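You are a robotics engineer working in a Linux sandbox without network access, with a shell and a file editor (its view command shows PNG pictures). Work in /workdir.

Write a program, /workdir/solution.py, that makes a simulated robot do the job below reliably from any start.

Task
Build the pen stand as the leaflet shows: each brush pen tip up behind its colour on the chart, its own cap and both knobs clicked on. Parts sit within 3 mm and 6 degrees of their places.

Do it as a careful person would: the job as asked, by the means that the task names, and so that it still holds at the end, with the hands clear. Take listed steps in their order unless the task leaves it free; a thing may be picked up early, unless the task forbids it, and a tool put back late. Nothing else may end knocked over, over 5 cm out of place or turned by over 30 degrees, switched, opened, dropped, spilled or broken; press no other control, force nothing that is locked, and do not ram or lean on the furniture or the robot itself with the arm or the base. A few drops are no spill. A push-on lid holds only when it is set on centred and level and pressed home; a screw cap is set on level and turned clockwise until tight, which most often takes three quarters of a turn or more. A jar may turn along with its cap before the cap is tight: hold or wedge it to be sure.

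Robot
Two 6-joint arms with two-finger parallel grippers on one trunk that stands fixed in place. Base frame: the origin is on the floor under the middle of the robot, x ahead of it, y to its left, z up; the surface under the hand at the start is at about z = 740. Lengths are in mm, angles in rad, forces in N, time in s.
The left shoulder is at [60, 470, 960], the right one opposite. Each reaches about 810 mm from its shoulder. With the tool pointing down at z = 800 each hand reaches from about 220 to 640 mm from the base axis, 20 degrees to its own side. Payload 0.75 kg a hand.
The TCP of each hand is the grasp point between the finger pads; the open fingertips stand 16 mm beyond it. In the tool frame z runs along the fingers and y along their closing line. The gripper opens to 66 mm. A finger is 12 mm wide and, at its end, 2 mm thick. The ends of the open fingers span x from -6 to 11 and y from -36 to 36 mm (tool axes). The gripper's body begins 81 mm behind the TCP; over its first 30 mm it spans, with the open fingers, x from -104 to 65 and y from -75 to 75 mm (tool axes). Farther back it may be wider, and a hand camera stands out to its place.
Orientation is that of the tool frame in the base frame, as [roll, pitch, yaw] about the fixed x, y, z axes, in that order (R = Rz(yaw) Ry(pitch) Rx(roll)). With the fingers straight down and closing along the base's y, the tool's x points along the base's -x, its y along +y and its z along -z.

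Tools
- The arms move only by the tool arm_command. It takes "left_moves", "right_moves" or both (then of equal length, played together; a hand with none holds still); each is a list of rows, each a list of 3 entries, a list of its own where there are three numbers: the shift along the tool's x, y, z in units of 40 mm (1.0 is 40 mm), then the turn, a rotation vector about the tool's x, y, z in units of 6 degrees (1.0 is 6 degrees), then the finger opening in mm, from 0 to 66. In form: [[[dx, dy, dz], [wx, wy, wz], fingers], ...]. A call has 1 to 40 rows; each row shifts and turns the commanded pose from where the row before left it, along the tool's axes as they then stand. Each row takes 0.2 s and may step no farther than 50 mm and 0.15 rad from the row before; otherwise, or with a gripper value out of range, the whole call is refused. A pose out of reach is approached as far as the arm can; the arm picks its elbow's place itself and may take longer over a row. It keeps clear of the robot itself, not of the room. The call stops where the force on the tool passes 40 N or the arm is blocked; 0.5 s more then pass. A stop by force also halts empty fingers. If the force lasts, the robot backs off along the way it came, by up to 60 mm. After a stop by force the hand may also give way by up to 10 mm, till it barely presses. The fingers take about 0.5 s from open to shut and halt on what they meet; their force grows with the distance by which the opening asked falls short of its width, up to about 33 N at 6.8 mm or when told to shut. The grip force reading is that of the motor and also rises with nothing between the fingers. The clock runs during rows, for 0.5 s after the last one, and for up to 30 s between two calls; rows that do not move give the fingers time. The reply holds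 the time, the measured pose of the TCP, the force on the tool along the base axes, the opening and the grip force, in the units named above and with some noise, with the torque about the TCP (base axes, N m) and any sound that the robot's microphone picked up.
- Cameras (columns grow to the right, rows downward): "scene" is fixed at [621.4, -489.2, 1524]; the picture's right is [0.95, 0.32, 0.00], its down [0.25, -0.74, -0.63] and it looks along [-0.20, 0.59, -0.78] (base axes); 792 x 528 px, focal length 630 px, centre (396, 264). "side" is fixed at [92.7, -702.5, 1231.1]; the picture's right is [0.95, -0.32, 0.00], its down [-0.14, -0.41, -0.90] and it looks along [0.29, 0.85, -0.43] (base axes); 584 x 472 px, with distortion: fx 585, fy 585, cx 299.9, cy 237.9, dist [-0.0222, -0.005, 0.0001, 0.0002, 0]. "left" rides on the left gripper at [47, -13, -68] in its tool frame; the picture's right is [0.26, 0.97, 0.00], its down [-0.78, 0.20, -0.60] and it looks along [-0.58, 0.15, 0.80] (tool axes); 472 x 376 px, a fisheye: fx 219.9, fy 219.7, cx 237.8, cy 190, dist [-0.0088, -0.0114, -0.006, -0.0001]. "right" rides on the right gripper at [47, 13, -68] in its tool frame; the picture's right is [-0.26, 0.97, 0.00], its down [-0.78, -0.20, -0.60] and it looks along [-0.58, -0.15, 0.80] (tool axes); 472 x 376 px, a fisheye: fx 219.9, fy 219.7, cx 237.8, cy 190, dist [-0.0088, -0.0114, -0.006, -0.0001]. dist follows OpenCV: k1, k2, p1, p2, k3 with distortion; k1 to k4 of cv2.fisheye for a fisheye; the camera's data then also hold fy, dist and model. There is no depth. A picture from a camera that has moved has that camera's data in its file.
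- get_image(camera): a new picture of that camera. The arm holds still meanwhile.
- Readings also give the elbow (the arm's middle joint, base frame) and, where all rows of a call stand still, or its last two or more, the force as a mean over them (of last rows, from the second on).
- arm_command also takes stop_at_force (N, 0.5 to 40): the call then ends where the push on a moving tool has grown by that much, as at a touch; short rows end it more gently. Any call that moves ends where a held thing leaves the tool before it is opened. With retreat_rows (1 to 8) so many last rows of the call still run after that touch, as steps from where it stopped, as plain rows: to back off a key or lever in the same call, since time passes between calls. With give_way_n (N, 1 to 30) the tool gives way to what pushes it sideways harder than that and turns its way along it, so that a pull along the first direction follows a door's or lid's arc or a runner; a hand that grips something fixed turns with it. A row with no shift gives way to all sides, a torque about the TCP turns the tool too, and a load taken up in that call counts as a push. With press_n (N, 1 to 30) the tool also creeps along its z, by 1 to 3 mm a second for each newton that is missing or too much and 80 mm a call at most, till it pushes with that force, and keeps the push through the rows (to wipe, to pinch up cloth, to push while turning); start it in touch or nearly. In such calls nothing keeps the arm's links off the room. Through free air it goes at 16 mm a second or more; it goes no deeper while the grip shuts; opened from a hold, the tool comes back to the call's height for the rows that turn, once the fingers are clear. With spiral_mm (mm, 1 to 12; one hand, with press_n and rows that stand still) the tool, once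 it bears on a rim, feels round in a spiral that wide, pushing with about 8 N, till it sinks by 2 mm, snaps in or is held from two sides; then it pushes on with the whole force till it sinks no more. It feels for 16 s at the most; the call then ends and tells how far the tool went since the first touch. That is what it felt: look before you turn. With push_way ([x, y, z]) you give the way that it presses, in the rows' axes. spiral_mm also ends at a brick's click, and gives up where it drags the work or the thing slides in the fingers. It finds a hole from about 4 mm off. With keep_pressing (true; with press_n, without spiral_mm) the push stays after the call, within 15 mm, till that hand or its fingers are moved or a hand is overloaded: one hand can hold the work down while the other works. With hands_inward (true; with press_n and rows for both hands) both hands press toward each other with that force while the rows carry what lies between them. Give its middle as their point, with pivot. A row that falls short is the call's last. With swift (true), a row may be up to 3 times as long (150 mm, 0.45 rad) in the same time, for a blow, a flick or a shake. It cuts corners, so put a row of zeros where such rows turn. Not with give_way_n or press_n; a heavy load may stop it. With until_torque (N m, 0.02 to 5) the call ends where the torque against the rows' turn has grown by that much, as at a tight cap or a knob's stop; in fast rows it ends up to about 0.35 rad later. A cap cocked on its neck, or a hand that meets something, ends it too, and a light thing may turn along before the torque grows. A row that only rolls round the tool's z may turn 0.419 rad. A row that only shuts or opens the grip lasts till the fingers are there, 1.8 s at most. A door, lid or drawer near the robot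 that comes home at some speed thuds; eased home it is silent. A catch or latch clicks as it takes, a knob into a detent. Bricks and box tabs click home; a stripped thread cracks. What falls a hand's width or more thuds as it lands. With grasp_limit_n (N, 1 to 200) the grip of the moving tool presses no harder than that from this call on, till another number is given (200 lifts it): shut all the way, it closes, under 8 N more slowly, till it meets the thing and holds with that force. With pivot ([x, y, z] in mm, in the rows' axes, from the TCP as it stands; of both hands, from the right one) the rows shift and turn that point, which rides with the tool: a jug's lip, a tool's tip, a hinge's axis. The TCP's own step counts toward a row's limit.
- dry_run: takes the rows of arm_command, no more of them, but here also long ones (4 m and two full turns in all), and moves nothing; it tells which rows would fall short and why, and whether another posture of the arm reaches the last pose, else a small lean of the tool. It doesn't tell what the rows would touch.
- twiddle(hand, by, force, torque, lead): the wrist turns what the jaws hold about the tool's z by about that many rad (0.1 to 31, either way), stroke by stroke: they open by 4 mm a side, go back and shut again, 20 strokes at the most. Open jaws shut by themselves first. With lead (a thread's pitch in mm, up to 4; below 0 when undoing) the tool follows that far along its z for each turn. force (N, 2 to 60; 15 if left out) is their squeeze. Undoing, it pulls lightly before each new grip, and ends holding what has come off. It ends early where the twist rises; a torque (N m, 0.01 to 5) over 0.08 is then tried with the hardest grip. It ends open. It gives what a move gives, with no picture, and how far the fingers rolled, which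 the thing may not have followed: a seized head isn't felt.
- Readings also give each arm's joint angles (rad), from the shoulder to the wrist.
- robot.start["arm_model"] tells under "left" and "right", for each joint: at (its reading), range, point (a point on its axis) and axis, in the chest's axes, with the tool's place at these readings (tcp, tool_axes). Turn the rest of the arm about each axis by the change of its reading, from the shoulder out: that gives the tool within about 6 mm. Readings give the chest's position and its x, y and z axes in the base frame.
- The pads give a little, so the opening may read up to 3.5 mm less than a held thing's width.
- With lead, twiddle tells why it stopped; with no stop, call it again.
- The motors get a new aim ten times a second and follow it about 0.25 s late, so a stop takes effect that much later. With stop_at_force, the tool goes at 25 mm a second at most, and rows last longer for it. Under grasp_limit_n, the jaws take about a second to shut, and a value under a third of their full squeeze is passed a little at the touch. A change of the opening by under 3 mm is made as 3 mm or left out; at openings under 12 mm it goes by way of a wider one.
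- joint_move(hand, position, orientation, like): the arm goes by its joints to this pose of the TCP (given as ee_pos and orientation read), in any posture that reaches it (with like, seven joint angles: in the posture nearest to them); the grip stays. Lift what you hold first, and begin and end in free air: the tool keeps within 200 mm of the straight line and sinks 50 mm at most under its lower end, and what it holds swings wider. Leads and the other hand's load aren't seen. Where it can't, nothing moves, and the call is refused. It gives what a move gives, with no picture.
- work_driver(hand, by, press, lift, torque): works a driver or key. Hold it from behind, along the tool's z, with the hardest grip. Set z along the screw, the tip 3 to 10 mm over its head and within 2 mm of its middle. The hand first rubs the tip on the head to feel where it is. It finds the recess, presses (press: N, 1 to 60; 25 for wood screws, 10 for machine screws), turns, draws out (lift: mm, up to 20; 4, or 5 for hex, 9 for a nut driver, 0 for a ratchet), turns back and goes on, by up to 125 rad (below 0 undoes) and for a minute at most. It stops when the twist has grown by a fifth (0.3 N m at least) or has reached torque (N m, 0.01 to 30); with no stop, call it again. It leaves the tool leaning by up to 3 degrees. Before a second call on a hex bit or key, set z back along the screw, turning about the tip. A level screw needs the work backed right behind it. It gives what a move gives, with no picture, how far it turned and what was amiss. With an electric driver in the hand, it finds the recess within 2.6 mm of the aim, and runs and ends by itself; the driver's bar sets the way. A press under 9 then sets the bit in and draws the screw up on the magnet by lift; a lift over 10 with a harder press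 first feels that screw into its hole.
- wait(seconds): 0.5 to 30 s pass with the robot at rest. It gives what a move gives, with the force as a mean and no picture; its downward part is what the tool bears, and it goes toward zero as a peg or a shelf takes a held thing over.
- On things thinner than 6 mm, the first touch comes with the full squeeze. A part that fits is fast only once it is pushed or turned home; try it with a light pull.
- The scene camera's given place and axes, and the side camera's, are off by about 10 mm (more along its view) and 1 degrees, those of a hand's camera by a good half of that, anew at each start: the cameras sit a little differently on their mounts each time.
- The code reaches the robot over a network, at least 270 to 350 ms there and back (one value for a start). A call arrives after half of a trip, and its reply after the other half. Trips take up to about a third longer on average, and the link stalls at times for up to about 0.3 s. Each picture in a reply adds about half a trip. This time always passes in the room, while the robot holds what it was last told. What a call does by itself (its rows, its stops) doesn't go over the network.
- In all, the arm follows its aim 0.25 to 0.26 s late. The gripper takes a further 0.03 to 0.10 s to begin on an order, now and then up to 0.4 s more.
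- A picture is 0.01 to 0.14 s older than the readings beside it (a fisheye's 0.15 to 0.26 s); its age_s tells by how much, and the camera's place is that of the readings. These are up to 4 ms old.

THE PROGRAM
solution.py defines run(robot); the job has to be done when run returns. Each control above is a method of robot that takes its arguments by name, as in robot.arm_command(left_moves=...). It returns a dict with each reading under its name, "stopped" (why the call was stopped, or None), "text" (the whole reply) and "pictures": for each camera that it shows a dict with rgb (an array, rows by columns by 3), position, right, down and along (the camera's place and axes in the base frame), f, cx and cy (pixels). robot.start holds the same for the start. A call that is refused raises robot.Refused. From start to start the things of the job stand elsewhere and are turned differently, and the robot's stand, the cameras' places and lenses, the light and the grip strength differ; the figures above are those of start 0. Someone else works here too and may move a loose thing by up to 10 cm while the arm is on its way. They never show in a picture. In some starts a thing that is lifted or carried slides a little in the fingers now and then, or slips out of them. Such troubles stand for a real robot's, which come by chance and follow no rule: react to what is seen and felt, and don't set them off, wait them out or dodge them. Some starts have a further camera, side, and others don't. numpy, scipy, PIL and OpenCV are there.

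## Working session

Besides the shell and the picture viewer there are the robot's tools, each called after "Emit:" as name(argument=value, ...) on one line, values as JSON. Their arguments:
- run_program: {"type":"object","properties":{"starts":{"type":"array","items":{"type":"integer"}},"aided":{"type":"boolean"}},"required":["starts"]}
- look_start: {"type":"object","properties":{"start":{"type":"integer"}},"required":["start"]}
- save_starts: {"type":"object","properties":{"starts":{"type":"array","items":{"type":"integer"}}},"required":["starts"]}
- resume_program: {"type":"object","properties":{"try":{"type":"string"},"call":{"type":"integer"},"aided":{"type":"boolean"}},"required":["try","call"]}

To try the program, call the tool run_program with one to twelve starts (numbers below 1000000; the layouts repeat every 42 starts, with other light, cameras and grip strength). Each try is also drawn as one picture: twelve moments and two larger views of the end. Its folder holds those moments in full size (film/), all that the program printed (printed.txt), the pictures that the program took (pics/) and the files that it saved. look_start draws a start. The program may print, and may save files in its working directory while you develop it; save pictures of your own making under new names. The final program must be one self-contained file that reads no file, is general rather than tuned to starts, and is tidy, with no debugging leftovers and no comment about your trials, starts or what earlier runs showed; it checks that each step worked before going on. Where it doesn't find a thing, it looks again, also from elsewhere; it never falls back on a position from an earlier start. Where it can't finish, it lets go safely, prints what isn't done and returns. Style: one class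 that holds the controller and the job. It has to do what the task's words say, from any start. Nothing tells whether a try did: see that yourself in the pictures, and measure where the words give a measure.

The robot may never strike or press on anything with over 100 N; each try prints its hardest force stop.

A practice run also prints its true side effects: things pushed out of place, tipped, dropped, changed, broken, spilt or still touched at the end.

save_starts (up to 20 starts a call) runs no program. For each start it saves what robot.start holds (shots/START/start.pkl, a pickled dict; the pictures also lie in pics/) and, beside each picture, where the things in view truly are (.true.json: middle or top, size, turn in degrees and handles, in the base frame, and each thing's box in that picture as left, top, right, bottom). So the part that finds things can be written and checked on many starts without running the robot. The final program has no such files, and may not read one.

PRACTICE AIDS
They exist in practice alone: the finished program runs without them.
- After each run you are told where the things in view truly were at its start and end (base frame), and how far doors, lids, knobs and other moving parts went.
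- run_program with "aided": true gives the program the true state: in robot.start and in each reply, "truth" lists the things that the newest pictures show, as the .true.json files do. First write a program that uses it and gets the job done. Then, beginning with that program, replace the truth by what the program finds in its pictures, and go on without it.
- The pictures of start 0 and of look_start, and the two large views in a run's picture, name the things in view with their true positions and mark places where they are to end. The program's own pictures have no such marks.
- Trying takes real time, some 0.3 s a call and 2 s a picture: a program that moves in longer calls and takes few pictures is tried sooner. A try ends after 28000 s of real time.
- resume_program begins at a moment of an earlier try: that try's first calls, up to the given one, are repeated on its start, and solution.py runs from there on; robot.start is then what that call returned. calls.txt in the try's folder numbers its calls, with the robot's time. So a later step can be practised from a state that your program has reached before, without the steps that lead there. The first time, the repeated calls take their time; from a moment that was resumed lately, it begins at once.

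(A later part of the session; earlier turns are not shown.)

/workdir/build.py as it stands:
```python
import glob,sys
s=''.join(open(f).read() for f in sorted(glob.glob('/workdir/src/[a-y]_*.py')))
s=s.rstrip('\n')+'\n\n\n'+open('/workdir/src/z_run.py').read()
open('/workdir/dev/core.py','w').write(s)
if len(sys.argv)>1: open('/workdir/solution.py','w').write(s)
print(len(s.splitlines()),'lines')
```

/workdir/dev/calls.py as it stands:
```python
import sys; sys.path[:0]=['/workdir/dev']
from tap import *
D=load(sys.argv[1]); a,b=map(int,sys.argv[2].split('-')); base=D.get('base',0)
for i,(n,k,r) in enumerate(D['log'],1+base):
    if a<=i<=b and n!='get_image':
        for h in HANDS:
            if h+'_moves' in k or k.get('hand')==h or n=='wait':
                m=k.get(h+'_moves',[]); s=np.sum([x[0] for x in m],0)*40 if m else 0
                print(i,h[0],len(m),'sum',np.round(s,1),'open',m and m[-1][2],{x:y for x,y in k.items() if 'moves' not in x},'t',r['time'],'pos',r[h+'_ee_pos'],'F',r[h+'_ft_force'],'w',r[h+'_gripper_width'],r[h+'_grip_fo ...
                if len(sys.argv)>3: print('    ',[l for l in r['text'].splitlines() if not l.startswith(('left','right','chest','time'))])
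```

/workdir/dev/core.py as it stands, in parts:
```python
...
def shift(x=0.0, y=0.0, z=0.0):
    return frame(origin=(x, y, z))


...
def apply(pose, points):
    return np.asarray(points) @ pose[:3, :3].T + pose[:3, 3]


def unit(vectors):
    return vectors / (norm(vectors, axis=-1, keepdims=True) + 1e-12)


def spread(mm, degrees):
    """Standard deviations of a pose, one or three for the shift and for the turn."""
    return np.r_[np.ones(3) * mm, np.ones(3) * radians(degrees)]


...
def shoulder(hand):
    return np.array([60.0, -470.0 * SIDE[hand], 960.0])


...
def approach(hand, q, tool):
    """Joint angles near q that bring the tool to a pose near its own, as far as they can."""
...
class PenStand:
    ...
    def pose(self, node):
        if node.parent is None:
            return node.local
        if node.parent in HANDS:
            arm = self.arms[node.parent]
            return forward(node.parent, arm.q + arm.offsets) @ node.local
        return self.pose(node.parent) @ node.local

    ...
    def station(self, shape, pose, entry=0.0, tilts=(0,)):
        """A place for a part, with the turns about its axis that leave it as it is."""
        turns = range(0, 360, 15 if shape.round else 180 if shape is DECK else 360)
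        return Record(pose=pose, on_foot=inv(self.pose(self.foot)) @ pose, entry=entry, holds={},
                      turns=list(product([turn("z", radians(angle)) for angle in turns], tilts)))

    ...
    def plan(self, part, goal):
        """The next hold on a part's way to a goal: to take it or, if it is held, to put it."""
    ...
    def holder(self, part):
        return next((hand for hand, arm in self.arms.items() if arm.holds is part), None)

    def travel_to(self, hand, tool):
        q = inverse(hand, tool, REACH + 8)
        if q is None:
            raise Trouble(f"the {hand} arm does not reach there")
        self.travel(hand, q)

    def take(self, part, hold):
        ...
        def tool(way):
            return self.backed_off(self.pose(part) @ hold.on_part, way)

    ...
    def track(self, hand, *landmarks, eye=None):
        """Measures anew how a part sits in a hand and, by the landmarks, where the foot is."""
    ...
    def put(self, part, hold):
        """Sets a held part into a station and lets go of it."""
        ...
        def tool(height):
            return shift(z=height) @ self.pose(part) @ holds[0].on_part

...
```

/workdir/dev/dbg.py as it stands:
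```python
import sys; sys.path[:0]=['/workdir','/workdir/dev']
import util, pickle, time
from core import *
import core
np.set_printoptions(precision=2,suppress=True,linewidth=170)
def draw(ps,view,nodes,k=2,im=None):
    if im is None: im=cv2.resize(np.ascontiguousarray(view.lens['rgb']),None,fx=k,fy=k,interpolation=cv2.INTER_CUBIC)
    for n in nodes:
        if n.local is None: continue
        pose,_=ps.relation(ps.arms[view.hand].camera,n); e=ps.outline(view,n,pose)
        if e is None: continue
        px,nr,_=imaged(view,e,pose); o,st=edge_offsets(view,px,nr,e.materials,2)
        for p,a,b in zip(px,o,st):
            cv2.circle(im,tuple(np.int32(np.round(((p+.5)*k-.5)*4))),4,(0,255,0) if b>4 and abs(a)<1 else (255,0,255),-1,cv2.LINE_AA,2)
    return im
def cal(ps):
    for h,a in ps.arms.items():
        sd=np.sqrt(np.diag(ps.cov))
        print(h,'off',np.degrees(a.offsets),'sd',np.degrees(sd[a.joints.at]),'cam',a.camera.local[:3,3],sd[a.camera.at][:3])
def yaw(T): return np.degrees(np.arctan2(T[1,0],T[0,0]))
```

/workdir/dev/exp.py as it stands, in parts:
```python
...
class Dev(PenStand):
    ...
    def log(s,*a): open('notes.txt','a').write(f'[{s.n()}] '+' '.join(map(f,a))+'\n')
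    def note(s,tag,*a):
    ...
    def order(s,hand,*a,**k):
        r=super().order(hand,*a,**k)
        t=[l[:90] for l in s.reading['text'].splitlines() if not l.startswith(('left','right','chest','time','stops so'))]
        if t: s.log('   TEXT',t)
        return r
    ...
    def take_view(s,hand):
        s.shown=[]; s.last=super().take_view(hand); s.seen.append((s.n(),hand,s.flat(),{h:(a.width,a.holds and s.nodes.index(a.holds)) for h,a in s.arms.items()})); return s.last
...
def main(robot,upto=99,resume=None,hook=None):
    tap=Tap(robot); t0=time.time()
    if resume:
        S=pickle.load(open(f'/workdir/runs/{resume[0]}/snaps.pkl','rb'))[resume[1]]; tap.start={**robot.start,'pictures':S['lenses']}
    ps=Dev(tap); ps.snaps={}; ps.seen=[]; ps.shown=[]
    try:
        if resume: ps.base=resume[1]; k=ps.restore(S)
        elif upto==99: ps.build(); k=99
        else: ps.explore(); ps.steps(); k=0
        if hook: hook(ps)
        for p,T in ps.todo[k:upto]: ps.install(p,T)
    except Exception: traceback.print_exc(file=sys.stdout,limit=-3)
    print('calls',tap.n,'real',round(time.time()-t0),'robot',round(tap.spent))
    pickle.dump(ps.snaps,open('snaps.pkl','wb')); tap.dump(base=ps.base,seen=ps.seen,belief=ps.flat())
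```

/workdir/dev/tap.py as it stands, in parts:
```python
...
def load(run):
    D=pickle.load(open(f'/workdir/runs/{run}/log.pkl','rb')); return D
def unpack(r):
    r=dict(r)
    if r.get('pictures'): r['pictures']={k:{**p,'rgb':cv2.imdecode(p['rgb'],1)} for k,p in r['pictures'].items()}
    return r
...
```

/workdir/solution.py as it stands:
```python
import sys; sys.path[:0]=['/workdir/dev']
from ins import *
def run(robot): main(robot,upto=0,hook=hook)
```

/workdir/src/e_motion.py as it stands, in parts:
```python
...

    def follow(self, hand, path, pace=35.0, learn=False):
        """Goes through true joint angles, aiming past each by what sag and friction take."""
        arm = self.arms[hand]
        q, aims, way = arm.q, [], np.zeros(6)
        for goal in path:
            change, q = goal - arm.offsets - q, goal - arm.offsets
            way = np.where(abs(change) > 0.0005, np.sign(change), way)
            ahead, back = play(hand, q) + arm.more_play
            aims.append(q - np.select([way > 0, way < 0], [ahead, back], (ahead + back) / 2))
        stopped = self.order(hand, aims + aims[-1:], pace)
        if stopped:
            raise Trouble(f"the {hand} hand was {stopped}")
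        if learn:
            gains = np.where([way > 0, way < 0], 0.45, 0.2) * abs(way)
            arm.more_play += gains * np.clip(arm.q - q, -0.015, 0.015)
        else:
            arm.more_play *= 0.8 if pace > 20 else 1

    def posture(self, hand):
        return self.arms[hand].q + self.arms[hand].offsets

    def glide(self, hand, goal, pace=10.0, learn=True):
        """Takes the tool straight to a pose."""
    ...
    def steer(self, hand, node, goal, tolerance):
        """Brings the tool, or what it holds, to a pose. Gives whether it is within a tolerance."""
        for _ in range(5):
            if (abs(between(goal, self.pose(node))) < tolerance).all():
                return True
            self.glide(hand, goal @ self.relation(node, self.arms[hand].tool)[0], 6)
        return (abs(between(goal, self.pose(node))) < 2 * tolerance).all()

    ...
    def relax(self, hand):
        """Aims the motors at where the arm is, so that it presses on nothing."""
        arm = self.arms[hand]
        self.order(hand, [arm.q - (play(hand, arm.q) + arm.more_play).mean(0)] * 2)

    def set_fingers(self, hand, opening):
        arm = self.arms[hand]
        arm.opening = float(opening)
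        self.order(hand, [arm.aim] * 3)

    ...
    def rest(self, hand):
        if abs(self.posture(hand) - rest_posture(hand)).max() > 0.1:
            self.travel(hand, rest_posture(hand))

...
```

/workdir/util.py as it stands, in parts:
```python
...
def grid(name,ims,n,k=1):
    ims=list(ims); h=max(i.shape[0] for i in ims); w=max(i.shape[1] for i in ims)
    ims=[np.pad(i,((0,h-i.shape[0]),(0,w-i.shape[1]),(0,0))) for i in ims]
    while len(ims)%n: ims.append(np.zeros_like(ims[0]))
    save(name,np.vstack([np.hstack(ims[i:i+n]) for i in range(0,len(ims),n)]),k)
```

```bash
cd /workdir && grep -v TEXT runs/017_start27/notes.txt | cut -c1-170 | head -150
```

```text
[43] missing []
[43] plan pillar take  right grip 15.00 [1.4 0.0 40.5] lean 14.83 q [35.0 42.0 82.0 4.0 41.0 -13.0] gape 16 cost 0.54
[45]  look r pillar 0.97 true [500, -156, 776] t0 est [501.7 -153.5 775.8]
[47]  look r pillar 0.96 true [500, -156, 776] t0 est [501.9 -153.4 775.7]
[54]  track r [0.7, 0.7, 0.63] [0.8 -0.3 -0.7 0.0 1.3 0.0] doubt 0.97 w 16.60 true [500, -155, 821] t0 est [502.4 -151.6 819.3]
[54] plan pillar put GOAL right grip 16.32 [-0.3 0.3 41.2] lean 16.16 q [44.0 46.0 72.0 1.0 46.0 -3.0] gape 16 cost 0.49
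[56]  track r 0.89 [0.75, 0.72, 0.65] [0.9 -0.3 -0.8 0.0 1.3 -0.0] doubt 0.46 w 16.60 true [470, -68, 825] t1 est [471.9 -63.9 824.0]
[58]  track r 0.88 [0.7, 0.66, 0.59] [0.9 -0.3 -0.9 0.0 1.2 -0.0] doubt 0.45 w 16.60 true [475, -73, 808] t6 est [477.3 -68.2 807.3]
[61]   above [-0.4 0.1 -0.6 0.1 0.1 -0.0] F [-1.6 -0.9 -1.2]
[62]   down [1.0 0.4 7.5 0.9 0.6 0.1] F [5.5 5.1 -2.1]
[63]   down [0.8 0.5 1.7 0.3 -0.3 -0.1] F [1.1 1.3 2.3]
[65]  track r 0.93 [0.72, 0.69, 0.62] [1.2 -0.3 -0.7 0.0 0.7 -0.0] doubt 0.55 w 16.60 true [472, -69, 790] t2 est [474.1 -64.8 789.4]
[65] RESULT right tiltY True 1.80 foot [462.6 65.0]
[67]  track r 0.89 [0.77, 0.74, 0.67] [2.6 -0.2 -0.7 0.2 -2.3 -0.0] doubt 0.45 w 16.60 true [470, -70, 808] t4 est [472.8 -66.2 807.6]
[68]   above [0.7 -0.2 -0.8 0.1 -0.3 -0.3] F [-4.7 -4.7 -0.4]
[69]   down [0.6 0.6 7.5 0.1 -0.0 0.2] F [-4.0 -5.0 2.7]
[70]   down [0.8 0.2 0.7 0.2 -0.2 0.1] F [-1.7 -1.1 3.1]
[72]  track r 0.86 [0.73, 0.72, 0.65] [2.8 -0.2 -0.7 0.1 -2.5 -0.0] doubt 0.53 w 16.60 true [472, -69, 789] t1 est [474.2 -64.7 787.8]
[72] RESULT right peck True 0.30 foot [462.5 64.7]
[74] RELEASE plain true [472, -68, 787] t0 est [474.3 -64.6 788.4]
[76] plan pillar take  right grip 15.00 [1.4 0.0 40.5] lean 14.84 q [44.0 47.0 69.0 1.0 49.0 -3.0] gape 16 cost 0.48
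[78]  look r pillar 1.0 true [472, -68, 787] t0 est [473.5 -65.2 787.2]
[80]  look r pillar 0.99 true [472, -68, 787] t0 est [473.5 -65.0 787.0]
[84]  track r [0.78, 0.75, 0.68] [-2.3 -0.2 -1.3 0.1 2.4 -0.0] doubt 1.01 w 16.60 true [472, -68, 819] t1 est [473.9 -64.3 818.2]
[84] plan pillar put GOAL right grip 17.37 [1.9 0.3 41.9] lean 17.21 q [44.0 46.0 72.0 1.0 45.0 -2.0] gape 16 cost 0.51
[86]  track r 0.92 [0.78, 0.76, 0.68] [-2.2 -0.2 -1.4 0.2 2.4 -0.0] doubt 0.44 w 16.60 true [471, -69, 824] t1 est [473.3 -64.6 823.3]
[88]  track r 0.93 [0.74, 0.71, 0.64] [-2.4 -0.1 -1.3 0.2 2.7 -0.0] doubt 0.43 w 16.60 true [473, -68, 807] t5 est [475.4 -63.8 806.3]
[89]   above [0.4 -0.2 -0.3 -0.2 0.1 -0.0] F [6.3 6.1 -1.1]
[90]   down [1.0 0.9 9.7 -0.4 0.7 -0.1] F [4.0 4.6 0.1]
[91]   down [0.9 0.7 0.5 -0.0 -0.0 -0.1] F [1.6 1.7 1.7]
[93]  track r 0.91 [0.71, 0.64, 0.58] [-2.6 -0.2 -1.1 0.1 3.0 0.0] doubt 0.53 w 16.60 true [472, -68, 789] t1 est [473.9 -64.6 788.6]
[93] RESULT right tiltX True 1.00 foot [462.5 64.6]
[95]  track r 0.93 [0.72, 0.7, 0.63] [-1.4 -0.2 -1.3 0.0 0.9 0.0] doubt 0.43 w 16.60 true [471, -70, 809] t7 est [473.7 -66.1 807.1]
[97]   above [-0.4 -0.5 -1.1 0.0 0.2 0.0] F [-5.1 -4.0 0.4]
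[98]   down [-0.0 0.3 5.5 0.7 0.8 0.3] F [1.0 0.8 2.4]
[99]   down [0.1 0.5 -0.2 0.1 0.0 0.2] F [1.5 0.7 1.3]
[101]  track r 0.84 [0.8, 0.78, 0.7] [-1.2 -0.2 -1.3 0.0 0.5 0.0] doubt 0.53 w 16.60 true [470, -69, 788] t1 est [472.9 -65.1 787.3]
[101] RESULT right tiltY True -0.30 foot [462.1 64.5]
[102]   soft 2.60 17.40
[104] RELEASE soft true [471, -68, 787] t0 est [472.9 -65.1 787.5]
[107] plan pillar take  right grip 15.00 [1.4 0.0 40.5] lean 14.84 q [44.0 47.0 70.0 1.0 48.0 -2.0] gape 16 cost 0.48
[109]  look r pillar 1.0 true [471, -68, 787] t0 est [472.0 -65.7 787.5]
[111]  look r pillar 1.0 true [471, -68, 787] t0 est [472.1 -65.6 787.2]
[115]  track r [0.72, 0.71, 0.64] [-2.0 -0.2 -1.0 -0.0 0.7 0.0] doubt 0.98 w 16.60 true [471, -68, 819] t0 est [472.5 -64.4 818.1]
[115] plan pillar put GOAL right grip 15.74 [2.8 0.2 41.6] lean 15.58 q [44.0 47.0 70.0 1.0 47.0 -2.0] gape 16 cost 0.48
[117]  track r 0.91 [0.72, 0.71, 0.63] [-1.8 -0.2 -1.3 -0.0 1.0 -0.0] doubt 0.45 w 16.60 true [468, -69, 823] t0 est [470.4 -65.0 821.8]
[119]  track r 0.87 [0.78, 0.76, 0.68] [-2.0 -0.2 -1.1 0.1 1.3 -0.0] doubt 0.43 w 16.60 true [468, -69, 808] t1 est [470.8 -65.3 807.7]
[121]   above [-0.2 -0.8 0.7 -0.2 -0.0 -0.1] F [5.1 5.1 -2.1]
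[122]   down [0.3 -0.1 9.2 -0.0 -0.0 0.1] F [0.1 -2.0 2.1]
[123]   down [1.5 0.7 -2.2 1.1 -0.0 1.2] F [-2.0 0.6 5.9]
[124]   down [1.3 -1.2 -0.5 -0.2 -0.1 -0.5] F [-1.1 3.4 -2.7]
[126]  track r 0.82 [0.84, 0.81, 0.73] [-2.2 -0.1 -0.5 0.1 1.4 -0.0] doubt 0.50 w 16.60 true [471, -71, 789] t1 est [473.3 -65.9 788.1]
[126] RESULT right spiral4 True 0.50 foot [461.9 63.6]
[128]  track r 0.88 [0.72, 0.65] [-0.7 0.3 0.1 0.8 -3.2 -0.0] doubt 0.47 w 16.60 true [485, -87, 808] t8 est [485.7 -82.8 807.8]
[133]   above [2.2 -1.9 -0.4 -0.1 -0.2 -0.2] F [5.9 5.2 -1.0]
[134]   down [0.8 -1.0 7.9 0.7 0.5 -0.3] F [-2.8 -2.2 2.8]
[135]   down [1.2 -1.0 0.6 -0.2 -0.3 -0.2] F [-2.2 -1.9 0.9]
[137]  track r 0.92 [0.73, 0.72, 0.63] [-0.4 0.2 -0.1 0.7 -3.2 -0.0] doubt 0.52 w 16.60 true [472, -72, 788] t1 est [473.5 -67.3 787.9]
[137] RESULT right tiltY True 0.40 foot [462.4 62.2]
[139] RELEASE plain true [472, -72, 787] t0 est [475.9 -69.5 787.9]
[141] plan pillar take  right grip 15.00 [1.4 0.0 40.5] lean 14.84 q [44.0 47.0 70.0 1.0 48.0 -2.0] gape 16 cost 0.48
[143]  look r pillar 1.0 true [472, -72, 787] t0 est [473.2 -68.3 787.3]
[145]  look r pillar 1.0 true [472, -72, 787] t0 est [473.3 -68.2 787.0]
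[153]  track r [0.72, 0.69, 0.62] [2.0 -0.3 -0.9 -0.1 -1.5 0.0] doubt 1.05 w 16.60 true [473, -74, 821] t3 est [475.3 -70.2 819.5]
[153] plan pillar put GOAL right grip 13.53 [0.5 0.2 41.4] lean 13.37 q [44.0 47.0 69.0 1.0 51.0 -2.0] gape 16 cost 0.46
[155]  track r 0.87 [0.69, 0.65, 0.59] [2.1 -0.3 -1.0 -0.1 -1.2 -0.0] doubt 0.47 w 16.60 true [472, -74, 825] t0 est [473.5 -69.5 824.3]
[157]  track r 0.94 [0.73, 0.66, 0.64] [2.0 -0.3 -0.9 -0.0 -1.0 0.0] doubt 0.45 w 16.60 true [473, -76, 809] t1 est [475.3 -71.6 808.3]
[162]   above [0.7 -0.5 0.8 -0.1 -0.0 -0.0] F [-1.8 -2.3 -0.3]
[163]   down [3.4 -1.0 11.3 0.3 -0.1 -0.3] F [-2.6 -2.0 8.4]
[165]  track r 0.88 [0.68, 0.68, 0.59] [1.0 -0.2 -0.9 0.0 0.6 0.0] doubt 0.52 w 16.60 true [476, -75, 800] t0 est [477.7 -70.5 799.0]
[165] RESULT right peck False 11.40 foot [462.3 61.6]
[167]  track r 0.96 [0.71, 0.68, 0.52] [1.1 -0.2 -0.9 0.0 0.6 0.0] doubt 0.46 w 16.60 true [472, -71, 808] t5 est [474.2 -66.3 807.4]
[171]   above [-1.0 -0.1 -0.8 -0.2 0.3 0.1] F [-1.4 -1.7 1.1]
[172]   down [1.1 0.1 9.1 -0.6 0.6 -0.2] F [4.8 5.3 -1.5]
[173]   down [1.3 0.5 1.7 0.1 -0.1 -0.2] F [0.3 0.4 2.2]
[175]  track r 0.88 [0.72, 0.68, 0.61] [1.1 -0.2 -0.8 -0.0 0.6 0.0] doubt 0.56 w 16.60 true [472, -72, 790] t1 est [474.1 -67.8 789.4]
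[175] RESULT right tiltX True 1.90 foot [462.6 61.4]
[176]   soft 2.90 17.40
[178] RELEASE soft true [472, -72, 787] t0 est [474.1 -67.8 789.7]
[181] plan pillar take  right grip 15.00 [1.4 0.0 40.5] lean 14.84 q [44.0 47.0 70.0 1.0 48.0 -3.0] gape 16 cost 0.48
[183]  look r pillar 1.0 true [472, -72, 787] t0 est [473.2 -68.6 787.1]
[185]  look r pillar 0.99 true [472, -72, 787] t0 est [473.4 -68.4 786.6]
[192]  track r [0.68, 0.65, 0.59] [0.1 0.1 0.4 0.6 1.1 -0.0] doubt 1.03 w 16.60 true [472, -74, 821] t1 est [473.7 -70.5 819.7]
[192] plan pillar put GOAL right grip 16.14 [0.5 0.3 40.2] lean 15.98 q [44.0 46.0 72.0 0.0 46.0 -2.0] gape 16 cost 0.49
[194]  track r 0.88 [0.7, 0.68, 0.61] [0.1 0.1 0.2 0.6 1.5 0.0] doubt 0.44 w 16.60 true [473, -75, 824] t1 est [475.4 -71.2 823.6]
[196]  track r 0.90 [0.68, 0.66, 0.58] [0.1 0.1 0.2 0.6 1.4 0.0] doubt 0.43 w 16.60 true [480, -82, 809] t6 est [482.2 -78.0 807.7]
[200]   above [-0.6 -0.0 -0.4 -0.1 -0.1 0.2] F [-2.2 -2.1 1.5]
[201]   down [2.4 -1.2 11.2 1.0 0.5 -0.4] F [-1.7 -0.4 7.9]
[203]  track r 0.81 [0.75, 0.72, 0.65] [-0.2 0.0 0.2 0.5 2.2 0.0] doubt 0.46 w 16.60 true [474, -74, 800] t1 est [476.2 -70.2 799.1]
[203] RESULT right tiltY False 11.50 foot [462.8 61.1]
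[205]  track r 0.96 [0.69, 0.67, 0.59] [-0.1 -0.0 0.2 0.4 2.1 0.0] doubt 0.44 w 16.60 true [470, -75, 807] t1 est [471.9 -71.0 806.2]
[206]   above [0.3 -0.5 -1.2 0.1 -0.2 -0.0] F [-3.9 -4.4 0.4]
[207]   down [0.3 -1.2 11.8 -0.1 -0.2 0.1] F [-5.1 -4.9 3.2]
[208]   down [1.8 1.6 -1.6 0.5 -0.3 -0.0] F [-3.6 -2.9 4.6]
[209]   down [-0.6 2.0 3.6 0.1 -0.2 0.3] F [6.6 2.9 -4.8]
[211]  track r 0.90 [0.73, 0.7, 0.63] [-1.5 -0.1 0.9 0.1 4.3 0.0] doubt 0.52 w 16.60 true [470, -71, 792] t1 est [473.0 -67.0 792.3]
[211] RESULT right spiral4 False 4.70 foot [462.3 61.5]
[213]  track r 0.93 [0.73, 0.61] [-2.1 -0.4 0.6 -0.4 5.7 0.0] doubt 0.42 w 16.60 true [464, -61, 817] t5 est [467.1 -57.4 816.6]
[218]   above [-0.6 1.1 2.2 0.2 0.1 0.1] F [-4.1 -2.9 1.8]
[219]   down [0.3 2.0 10.5 0.6 0.3 0.2] F [0.3 -1.3 6.6]
[221]  track r 0.86 [0.69, 0.8, 0.72] [-4.1 -0.2 1.3 -0.1 8.9 0.0] doubt 0.45 w 16.60 true [469, -71, 799] t2 est [472.0 -67.1 799.0]
[221] RESULT right tiltY False 11.50 foot [461.4 61.6]
[223]  track r 0.93 [0.75, 0.68, 0.61] [-3.9 -0.2 1.3 -0.1 8.9 0.0] doubt 0.38 w 16.60 true [462, -64, 810] t2 est [464.1 -59.9 810.0]
[228]   above [1.0 -0.8 0.3 -0.1 -0.1 -0.2] F [-0.1 0.1 -0.5]
[229]   down [-0.1 0.4 7.3 0.4 -0.1 -0.0] F [-0.4 -0.4 2.3]
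[230]   down [0.5 0.6 0.1 0.1 0.2 -0.0] F [-3.7 -2.9 1.3]
[232]  track r 0.89 [0.75, 0.72, 0.65] [-3.9 -0.2 1.0 -0.1 8.7 0.0] doubt 0.52 w 16.60 true [469, -72, 788] t2 est [471.2 -67.8 787.6]
[232] RESULT right peck True -0.00 foot [461.0 61.6]
[233]   soft 3.30 17.40
[235] RELEASE soft true [469, -71, 787] t0 est [471.3 -67.6 787.8]
[238] plan pillar take  right grip 15.00 [1.4 0.0 40.5] lean 14.85 q [44.0 46.0 71.0 1.0 48.0 -2.0] gape 16 cost 0.48
[240]  look r pillar 1.0 true [469, -71, 787] t0 est [470.1 -68.5 787.7]
[242]  look r pillar 1.0 true [469, -71, 787] t0 est [470.3 -68.2 787.1]
[246]  track r [0.73, 0.69, 0.64] [-1.5 -0.2 -2.0 -0.1 1.4 0.0] doubt 1.06 w 16.60 true [470, -71, 822] t0 est [471.2 -67.4 821.2]
[246] plan pillar put GOAL right grip 16.43 [1.8 0.1 42.6] lean 16.28 q [44.0 45.0 73.0 1.0 45.0 -2.0] gape 16 cost 0.50
[248]  track r 0.90 [0.67, 0.65, 0.59] [-1.3 -0.2 -2.3 -0.0 1.7 -0.0] doubt 0.45 w 16.60 true [469, -72, 828] t1 est [470.7 -68.1 826.7]
[250]  track r 0.93 [0.71, 0.68, 0.63] [-1.5 -0.2 -2.2 0.0 2.1 -0.0] doubt 0.43 w 16.60 true [471, -71, 811] t5 est [472.6 -67.7 810.0]
[255]   above [0.2 0.6 0.7 -0.1 0.1 0.1] F [-4.5 -5.4 0.8]
[256]   down [1.9 1.8 10.8 -0.4 0.4 -0.1] F [4.3 4.4 0.2]
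[258]  track r 0.88 [0.72, 0.68, 0.61] [-3.6 -0.1 -1.8 0.2 5.2 -0.0] doubt 0.45 w 16.60 true [470, -70, 799] t0 est [471.9 -66.7 798.8]
[258] RESULT right tiltX False 11.30 foot [460.9 61.6]
[260]  track r 0.89 [0.72, 0.7, 0.61] [-1.3 -0.2 -2.4 0.1 2.4 -0.0] doubt 0.43 w 16.60 true [471, -75, 810] t7 est [473.0 -70.6 808.9]
[262]   above [0.1 -0.4 0.9 -0.1 0.1 -0.0] F [-1.2 -2.0 -1.0]
[263]   down [1.2 1.0 6.7 0.9 0.6 0.2] F [1.3 0.3 0.9]
[264]   down [1.2 0.8 1.6 0.2 -0.1 0.0] F [-0.7 -0.4 2.6]
[266]  track r 0.88 [0.75, 0.71, 0.63] [-1.9 -0.2 -2.1 0.1 3.1 -0.0] doubt 0.52 w 16.60 true [469, -71, 790] t0 est [470.9 -67.8 789.9]
[266] RESULT right tiltY True 2.40 foot [460.9 61.7]
[268] RELEASE plain true [469, -71, 787] t0 est [471.0 -67.7 790.3]
[270] plan pillar take  right grip 15.00 [1.4 0.0 40.5] lean 14.85 q [44.0 46.0 71.0 1.0 48.0 -1.0] gape 16 cost 0.48
[272]  look r pillar 1.0 true [469, -71, 787] t0 est [469.8 -68.6 787.6]
[274]  look r pillar 1.0 true [469, -71, 787] t0 est [469.8 -68.4 787.4]
[278]  track r [0.74, 0.74, 0.66] [-1.3 -0.4 -1.6 -0.4 1.6 0.0] doubt 1.00 w 16.60 true [469, -71, 821] t1 est [470.5 -67.2 820.9]
[278] plan pillar put GOAL right grip 16.58 [1.5 0.1 42.2] lean 16.43 q [44.0 45.0 73.0 1.0 45.0 -2.0] gape 16 cost 0.50
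[280]  track r 0.91 [0.75, 0.73, 0.67] [-1.0 -0.4 -1.8 -0.4 1.8 -0.0] doubt 0.45 w 16.60 true [469, -72, 827] t1 est [471.4 -67.7 826.3]
[282]  track r 0.86 [0.64, 0.63, 0.55] [-1.1 -0.4 -1.9 -0.3 1.9 -0.0] doubt 0.45 w 16.60 true [469, -72, 810] t1 est [470.9 -68.1 809.0]
[284]   above [-0.2 -0.4 -0.3 -0.0 -0.0 -0.1] F [1.5 0.3 1.3]
[285]   down [-0.4 -0.1 10.7 -0.1 -0.0 0.3] F [-3.4 -2.5 1.6]
[286]   down [1.4 0.8 -2.4 0.4 -0.4 2.3] F [-0.9 0.0 5.7]
[287]   down [1.2 0.0 -1.6 0.4 0.2 -0.7] F [-1.5 2.9 -3.7]
[289]  track r 0.83 [0.78, 0.71, 0.63] [-1.8 -0.3 -0.9 -0.2 3.0 -0.0] doubt 0.52 w 16.60 true [469, -72, 788] t1 est [471.4 -68.4 787.6]
[289] RESULT right spiral4 True -0.00 foot [460.9 61.4]
[291]  track r 0.64 [0.77, 0.7] [0.5 0.1 0.4 0.5 -4.1 0.0] doubt 0.79 w 16.60 true [467, -75, 797] t6 est [467.2 -72.7 797.8]
[296]   above [1.7 -2.0 -1.0 -0.1 -0.0 -0.2] F [3.9 4.5 -3.1]
[297]   down [1.9 -3.6 2.0 -0.9 -0.5 -0.8] F [-0.9 1.1 2.3]
[298]   down [2.0 -3.7 -0.5 -0.2 0.3 -0.8] F [-4.0 -1.5 9.4]
[300]  track r 0.92 [0.68, 0.69, 0.61] [1.7 0.0 -0.7 0.3 -3.4 0.0] doubt 0.58 w 16.60 true [471, -75, 787] t1 est [472.1 -69.6 786.7]
[300] RESULT right tiltY True -0.90 foot [461.3 59.6]
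[301]   soft 3.40 17.40
[303] RELEASE soft true [471, -75, 787] t0 est [477.3 -74.0 786.7]
[306] plan pillar take  right grip 15.00 [1.4 0.0 40.5] lean 14.85 q [44.0 46.0 72.0 1.0 47.0 -2.0] gape 16 cost 0.48
```

```bash
cd /workdir && cut -c1-190 runs/017_start5/notes.txt; python3 dev/calls.py 017_start5 76-100 1 | grep -v '^     \[\]' | cut -c1-220
```

```text
[43] missing ['orange pen']
[49] plan pillar take  right grip 27.00 [0.4 0.0 40.7] lean 26.53 q [18.0 27.0 116.0 35.0 49.0 -128.0] gape 16 cost 1.07
[51]  look r pillar 0.97 true [358, -279, 776] t0 est [364.5 -276.1 777.1]
[53]  look r pillar 0.95 true [358, -279, 776] t0 est [364.5 -275.7 776.8]
[57]  track r [0.92] [-1.8 -0.2 1.2 0.1 1.3 -0.0] doubt 0.99 w 16.60 true [357, -279, 818] t0 est [363.5 -274.9 819.2]
[57] plan pillar put GOAL right grip 28.30 [1.3 0.3 39.5] lean 27.95 q [44.0 56.0 55.0 3.0 41.0 -6.0] gape 16 cost 0.87
[59]  track r 1.00 [0.88, 0.85, 0.83] [-1.6 -0.3 0.9 0.2 1.4 -0.0] doubt 0.36 w 16.60 true [524, -16, 824] t1 est [530.1 -11.2 824.2]
[61]  track r 1.00 [0.88, 0.85, 0.77] [-1.6 -0.3 0.9 0.2 1.4 -0.0] doubt 0.35 w 16.60 true [527, -19, 808] t6 est [532.4 -14.3 808.4]
[66]   above [-0.1 0.1 1.7 0.1 -0.0 -0.2] F [5.5 5.1 -2.3]
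[67]   down [0.5 0.3 9.4 1.1 0.8 0.1] F [7.0 6.8 -2.8]
[68]   down [0.8 0.9 3.2 0.4 -0.1 0.1] F [0.4 1.2 2.0]
[70]  track r 0.99 [0.89, 0.85, 0.78] [-1.5 -0.3 0.9 0.2 1.2 -0.0] doubt 0.43 w 16.60 true [524, -17, 791] t2 est [529.5 -12.0 791.1]
[70] RESULT right tiltY False 3.30 foot [513.8 117.1]
[72]  track r 0.99 [0.93] [-1.6 -0.2 1.1 0.3 1.4 -0.0] doubt 0.33 w 16.60 true [523, -17, 810] t2 est [528.9 -12.2 809.9]
[73]   above [0.5 -0.5 1.1 -0.1 -0.0 -0.0] F [-1.0 -2.3 1.2]
[74]   down [0.7 0.4 9.5 0.2 -0.2 -0.1] F [1.1 1.6 1.5]
[75]   down [1.0 0.8 2.1 0.2 -0.2 0.3] F [-5.8 -5.4 1.2]
[77]  track r 0.99 [0.89, 0.85, 0.78] [-1.7 -0.3 0.9 0.2 1.4 -0.0] doubt 0.42 w 16.60 true [523, -17, 790] t1 est [529.2 -11.8 790.0]
[77] RESULT right peck True 2.20 foot [513.6 117.0]
[79] RELEASE plain true [516, -28, 786] t2 est [529.3 -11.4 791.0]
[81] plan pillar take  right grip 27.00 [0.4 0.0 40.7] lean 26.68 q [46.0 57.0 52.0 -8.0 45.0 18.0] gape 16 cost 0.80
[83]  look r pillar 1.0 true [516, -28, 786] t3 est [522.2 -22.3 786.1]
[85]  look r pillar 0.98 true [516, -28, 786] t3 est [522.4 -22.4 786.1]
[88]    TEXT ['stopped in row 1 (right hand): the force on the tool passed its limit at 68 N (the reading']
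[88] TROUBLE the pillar is not where it should be
[96] plan pillar take  right grip 27.00 [0.4 0.0 40.7] lean 26.38 q [36.0 55.0 57.0 28.0 62.0 -81.0] gape 16 cost 0.89
[98]  look r pillar 0.56 true [473, -49, 792] t2 est [478.9 -51.5 788.0]
[100]  look r pillar 0.2 true [471, -41, 793] t2 est [478.9 -51.5 788.0]
[100] TROUBLE the pillar is not where it should be
[107] plan pillar take  right grip 56.00 [-6.9 0.0 43.7] lean 36.53 q [28.0 44.0 94.0 58.0 36.0 76.0] gape 10 cost 1.96
[109]  look r pillar 0.96 true [463, -130, 749] t90 est [467.8 -126.0 746.4]
[111]  look r pillar 0.96 true [463, -130, 749] t90 est [467.8 -126.3 747.1]
[117]  track r [0.91] [-0.3 -0.0 0.5 0.2 -0.6 0.0] doubt 1.13 w 16.60 true [465, -129, 799] t90 est [470.2 -125.4 798.5]
[117] plan pillar put GOAL right grip 55.43 [-6.2 0.2 43.2] lean 55.20 q [56.0 58.0 64.0 -71.0 44.0 102.0] gape 16 cost 1.48
[119] TROUBLE the foot is not where it should be
76 r 2 sum [-4.2 -0.5 -7.5] open 0.0 {} t 158.0 pos [527.1, -19.2, 790.5] F [-3.4, -3.1, -1.4] w 16.6 32.3 
78 r 3 sum [-0. -0.  0.] open 34.0 {} t 160.5 pos [527.2, -18.8, 791.6] F [-3.1, -2.0, -0.1] w 34.4 0.2 
80 r 3 sum [-0. -0.  0.] open 34.0 {} t 162.5 pos [527.4, -18.6, 792.1] F [0.0, 0.2, -0.3] w 34.4 0.0 
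81 r 7 sum [-10.4  -1.  -61. ] open 34.0 {} t 164.8 pos [515.2, -30.0, 843.8] F [6.5, 6.6, -2.2] w 34.4 0.0 
82 r 4 sum [ 6.1  4.4 13.6] open 48 {} t 167.3 pos [513.9, -29.4, 844.4] F [-6.2, -5.0, -0.1] w 48.5 0.0 
84 r 4 sum [22.5 -7.1 33.6] open 34 {} t 169.6 pos [515.1, -35.1, 809.2] F [0.6, 0.8, 1.3] w 34.4 0.0 
86 r 5 sum [-3.9  0.3 18.2] open 34 {} t 172.0 pos [520.4, -31.8, 790.2] F [-4.6, -5.3, 1.9] w 34.4 0.1 
87 r 2 sum [ 2.2 -0.9  0.9] open 34 {} t 173.3 pos [521.7, -32.8, 788.6] F [-5.4, -5.3, 1.7] w 34.4 0.0 
88 r 3 sum [0. 0. 0.] open 0.0 {} t 174.6 pos [525.2, -37.3, 785.3] F [-5.1, -3.5, 0.2] w 21.8 0.1 stopped in row 1 (right hand): the force on the tool passed 
     ['stops so far: 1, the hardest at 68 N', 'stopped in row 1 (right hand): the force on the tool passed its limit at 68 N (the readings are from after the stop); the commanded pose is now the measured one']
89 r 3 sum [0. 0. 0.] open 28.0 {} t 176.1 pos [526.4, -38.5, 785.2] F [-3.4, -3.8, 0.9] w 27.9 0.0 
     ['stops so far: 1, the hardest at 68 N']
90 r 6 sum [-34.7  -1.1 -52.9] open 28.0 {} t 178.2 pos [529.0, -39.3, 832.6] F [0.2, 0.2, -2.7] w 27.9 0.0 
     ['stops so far: 1, the hardest at 68 N']
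91 r 5 sum [ 52.2 -20.5 -75.8] open 66.0 {} t 180.0 pos [476.8, -90.6, 889.8] F [3.3, 2.8, -3.0] w 65.9 0.0 
     ['stops so far: 1, the hardest at 68 N']
93 r 4 sum [-24.7  20.7  31.3] open 66.0 {} t 182.3 pos [497.6, -61.9, 870.1] F [4.8, 5.2, -0.1] w 65.9 0.0 
     ['stops so far: 1, the hardest at 68 N']
95 r 4 sum [ 28.5  60.7 -23.9] open 66.0 {} t 184.6 pos [440.2, -20.5, 875.3] F [2.7, 2.2, -2.1] w 65.9 0.1 
     ['stops so far: 1, the hardest at 68 N']
97 r 17 sum [ 44.3 -63.5  34.2] open 48 {} t 191.0 pos [486.2, -78.8, 845.8] F [0.3, 0.1, 1.4] w 47.9 0.1 
     ['stops so far: 1, the hardest at 68 N']
99 r 5 sum [-3.2  3.5 32.5] open 34 {} t 193.4 pos [478.0, -64.1, 819.5] F [0.5, 0.3, 0.9] w 33.8 0.1 
     ['stops so far: 1, the hardest at 68 N']
```

```bash
cd /workdir && python3 - <<'E'
import sys; sys.path[:0]=['/workdir/dev']
from tap import *
import util
D=load('017_start5'); ims=[]
for n in (77,79,83,85,92,94):
    name,kw,r=D['log'][n-1]
    if name!='get_image': continue
    r=unpack(r); ims.append(list(r['pictures'].values())[0]['rgb'])
    print(n,[(t['name'],t['centre'],t['yaw'],t['tilt']) for t in r['truth'] if t['name'] in('pillar','pen stand foot')])
util.grid('a',ims,3,1.2)
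E
grep -E 'RESULT|RELEASE' runs/017_start27/notes.txt | cut -c1-100 | tail -12
```

```text
77 [('pen stand foot', [510.0, 113.0, 752.0], -88.0, 0), ('pillar', [490.0, -76.0, 776.0], -40.0, 0), ('pillar', [523.0, -17.0, 790.0], -101.0, 1)]
79 [('pen stand foot', [510.0, 110.0, 752.0], -88.0, 0), ('pillar', [490.0, -76.0, 776.0], -40.0, 0), ('pillar', [516.0, -28.0, 786.0], -14.0, 2)]
83 [('pen stand foot', [510.0, 110.0, 752.0], -88.0, 0), ('pillar', [490.0, -76.0, 776.0], -40.0, 0), ('pillar', [516.0, -28.0, 786.0], -13.0, 3)]
85 [('pen stand foot', [510.0, 110.0, 752.0], -88.0, 0), ('pillar', [490.0, -76.0, 776.0], -40.0, 0), ('pillar', [516.0, -28.0, 786.0], -13.0, 3)]
92 [('pen stand foot', [492.0, 75.0, 752.0], -96.0, 0), ('pillar', [463.0, -130.0, 749.0], 174.0, 90), ('pillar', [476.0, -59.0, 787.0], -35.0, 1)]
94 [('pen stand foot', [492.0, 75.0, 752.0], -96.0, 0), ('pillar', [463.0, -130.0, 749.0], 174.0, 90), ('pillar', [475.0, -58.0, 787.0], -35.0, 3)]
[232] RESULT right peck True -0.00 foot [461.0 61.6]
[235] RELEASE soft true [469, -71, 787] t0 est [471.3 -67.6 787.8]
[258] RESULT right tiltX False 11.30 foot [460.9 61.6]
[266] RESULT right tiltY True 2.40 foot [460.9 61.7]
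[268] RELEASE plain true [469, -71, 787] t0 est [471.0 -67.7 790.3]
[289] RESULT right spiral4 True -0.00 foot [460.9 61.4]
[300] RESULT right tiltY True -0.90 foot [461.3 59.6]
[303] RELEASE soft true [471, -75, 787] t0 est [477.3 -74.0 786.7]
[329] RESULT right peck False 11.40 foot [461.6 58.7]
[339] RESULT right tiltX False 11.70 foot [461.8 58.4]
[347] RESULT right tiltY False 10.70 foot [461.9 58.2]
[356] RESULT right spiral4 False 6.40 foot [460.6 58.3]
```

View /workdir/v/a.png

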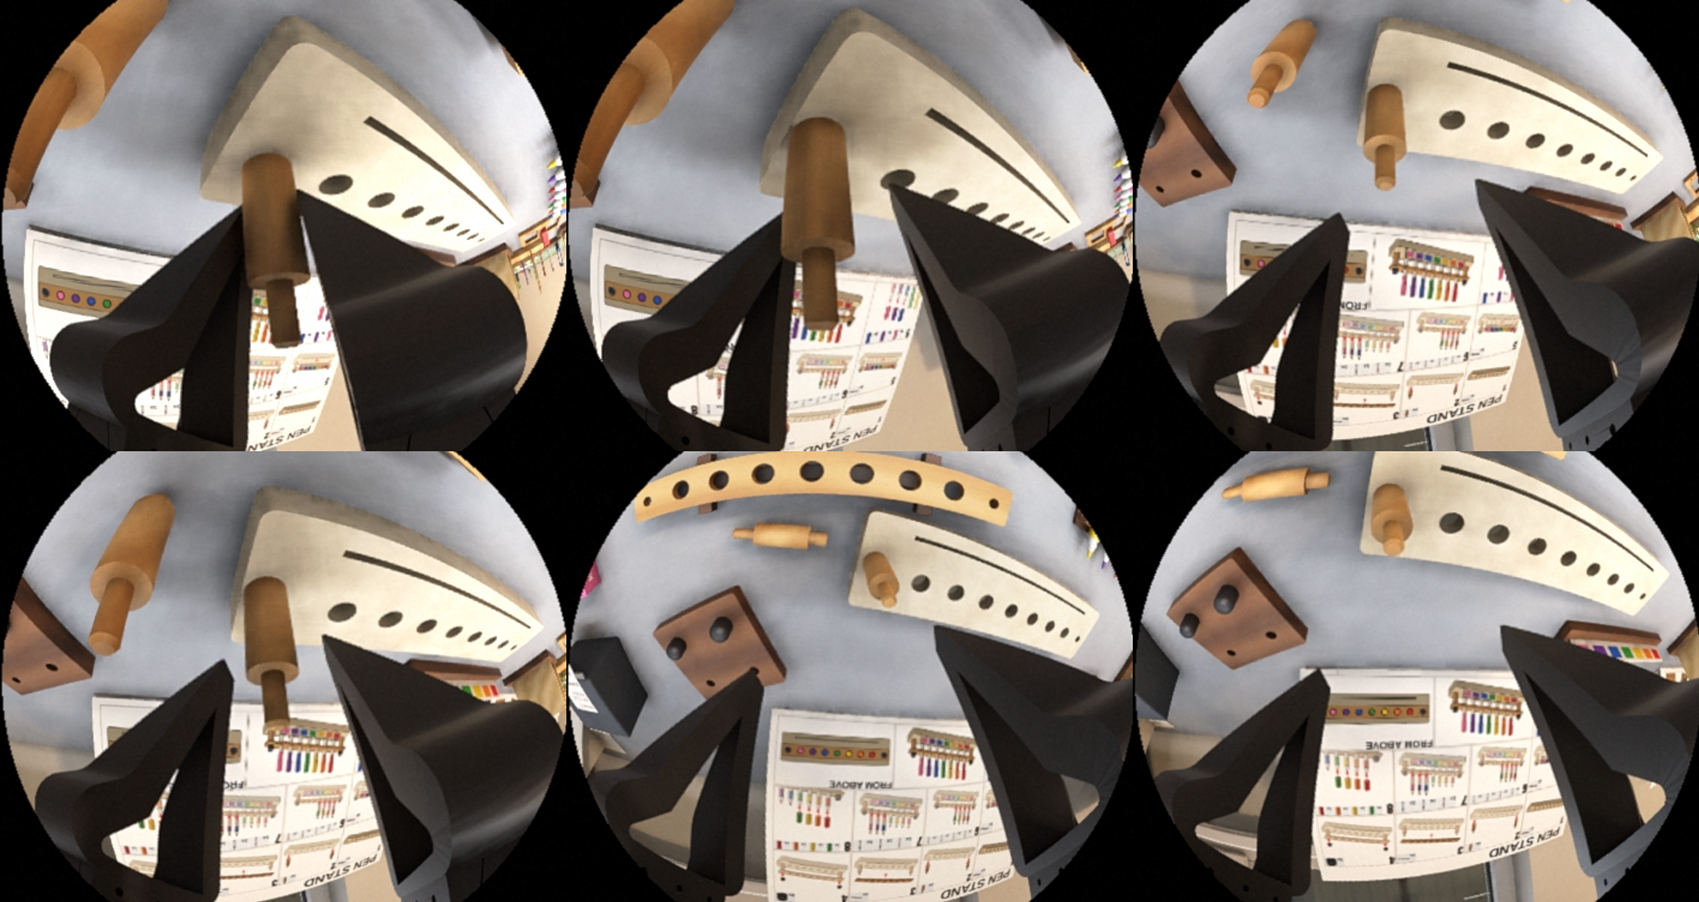

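```bash
cd /workdir && python3 - <<'E'
import re
s=open('src/e_motion.py').read()
s=s.replace('''    def follow(self, hand, path, pace=35.0, learn=False):
        """Goes through true joint angles, aiming past each by what sag and friction take."""
        arm = self.arms[hand]
        q, aims, way = arm.q, [], np.zeros(6)
''','''    def aims(self, hand, path):
        """Aims past each of these true joint angles by what sag and friction take.

        Also gives the way that each joint turns last.
        """
        arm = self.arms[hand]
        q, aims, way = arm.q, [], np.zeros(6)
''').replace('''        stopped = self.order(hand, aims + aims[-1:], pace)
''','''        return aims, way

    def follow(self, hand, path, pace=35.0, learn=False):
        """Goes through true joint angles, and may learn from where the arm comes to rest."""
        arm = self.arms[hand]
        aims, way = self.aims(hand, path)
        stopped = self.order(hand, aims + aims[-1:], pace)
''').replace("np.clip(arm.q - q, -0.015, 0.015)","np.clip(self.posture(hand) - path[-1], -0.015, 0.015)")
open('src/e_motion.py','w').write(s)
E
python3 build.py
cat > dev/ins.py <<'E'
from exp import *
R=np.random.default_rng(5)
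def hook(s):
    part,place=s.todo[1]
    for _ in range(5):
        goal=s.station(part.shape,s.pose(s.foot)@place,12)
        hold=s.plan(part,goal); s.note('plan',part,hold,hold.station is goal)
        if not s.holder(part): s.take(part,hold)
        elif hold.station is goal: break
        else: s.put(part,hold)
    hand=hold.hand; arm=s.arms[hand]
    def at(h,d=(0,0)): return shift(*d,h)@s.pose(s.foot)@hold.station.on_foot@hold.spin
    H=lambda:(s.pose(part)-at(0))[2,3]
    s.travel_to(hand,at(37)@inv(part.local)); s.track(hand,s.foot)
    def attempt(kind,bias):
        out=unit((s.pose(part)[:2,3]-shoulder(hand)[:2])); rad=norm(s.pose(part)[:2,3]-shoulder(hand)[:2])
        if kind=='peck':
            s.steer(hand,part,at(15,bias-.5*out),spread((.8,.8,2),(.9,.9,3))); s.note('above',part,at(15))
            s.glide(hand,at(7,bias-.5*out)@inv(part.local),4,learn=False)
        else:
            A={'zig3':3,'zig5':4.5}[kind]
            s.steer(hand,part,at(15,bias-1*out),spread((1.2,1.2,2),(.9,.9,3))); s.note('above',part,at(15))
            path=[s.posture(hand)]
            for t in np.linspace(0,1,16): path.append(approach(hand,path[-1],at(12.5-5*t,bias+(t-1.2)*out)@inv(part.local)@inv(arm.tool.local)))
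            aims,_=s.aims(hand,path[1:])
            for k,a in enumerate(aims): a[0]=path[k+1][0]-arm.offsets[0]-arm.more_play[:,0].mean()+A/rad*[.5,1,0,-1,0,1,0,-1,0,1,0,-1,0,1,0,0][k]
            s.order(hand,aims)
        s.note('down',part,at(0)); return H()<10.2
    def lift():
        s.glide(hand,shift(z=20-H())@s.pose(arm.tool),6); s.track(hand,s.foot)
    for trial in range(18):
        kind=['peck','zig3','zig5'][trial%3]; bias=R.normal(0,.5,2)
        lift(); ok=attempt(kind,bias); s.log('RESULT',kind,ok,round(H(),1),'bias',bias,'foot',s.foot.local[:2,3])
    for k in range(10):
        lift()
        if attempt(['zig3','zig5','peck'][k%3],0): break
    else: return
    def seat():
        for _ in range(3):
            s.glide(hand,at(-2)@inv(part.local),5,learn=False); s.note('down',part,at(0))
            if H()<.6: break
        s.relax(hand)
    seat(); s.track(hand,s.foot); home=s.pose(arm.tool)
    for style in ['S0']*10+['P0']*10+['S2']*10+['P2']*14:
        s.glide(hand,shift(*R.normal(0,.3,2),2.8)@home,3,learn=False)
        if style[1]=='0':
            s.glide(hand,shift(*R.normal(0,.3,2),-2)@home,3,learn=False); s.relax(hand)
        d=(s.pose(arm.tool)-home)[:3,3]
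        if style[0]=='S': s.order(hand,[arm.aim+1e-5]*5,grasp_limit_n=2)
        s.set_fingers(hand,34); s.take_view(hand)
        T=s.robot.log[-1][2]['truth']; ft=[t for t in T if t['name']=='pen stand foot'][0]; c=apply(s.pose(part),(0,0,36))
        t=min([t for t in T if t['name']=='pillar'],key=lambda t:norm(c-t['centre'])); r=norm(np.subtract(t['centre'],ft['centre'])[:2])
        bad=abs(r-130.2)>2 or t['tilt']>2 or t['centre'][2]>788
        s.log('RELEASE',style,'BAD' if bad else 'ok',d,t['centre'],t['yaw'],t['tilt'],ft['centre'])
        if bad: return
        s.steer(hand,arm.tool,home,spread(1,1))
        arm.opening=0; s.order(hand,[arm.aim+1e-5]*5,grasp_limit_n=200); home[2,3]=s.pose(arm.tool)[2,3]
E
sed -i 's/        else: ps.explore(); ps.steps(); k=0/        elif upto==0:\n            V=ps.calibrate(); [ps.find(p,V) for p in [ps.deck,ps.chart,*ps.pens,*ps.pillars,*ps.knobs,*ps.caps]]; ps.furnish(); ps.steps(); k=0\n        else: ps.explore(); ps.steps(); k=0/' dev/exp.py
```

```text
1704 lines
```

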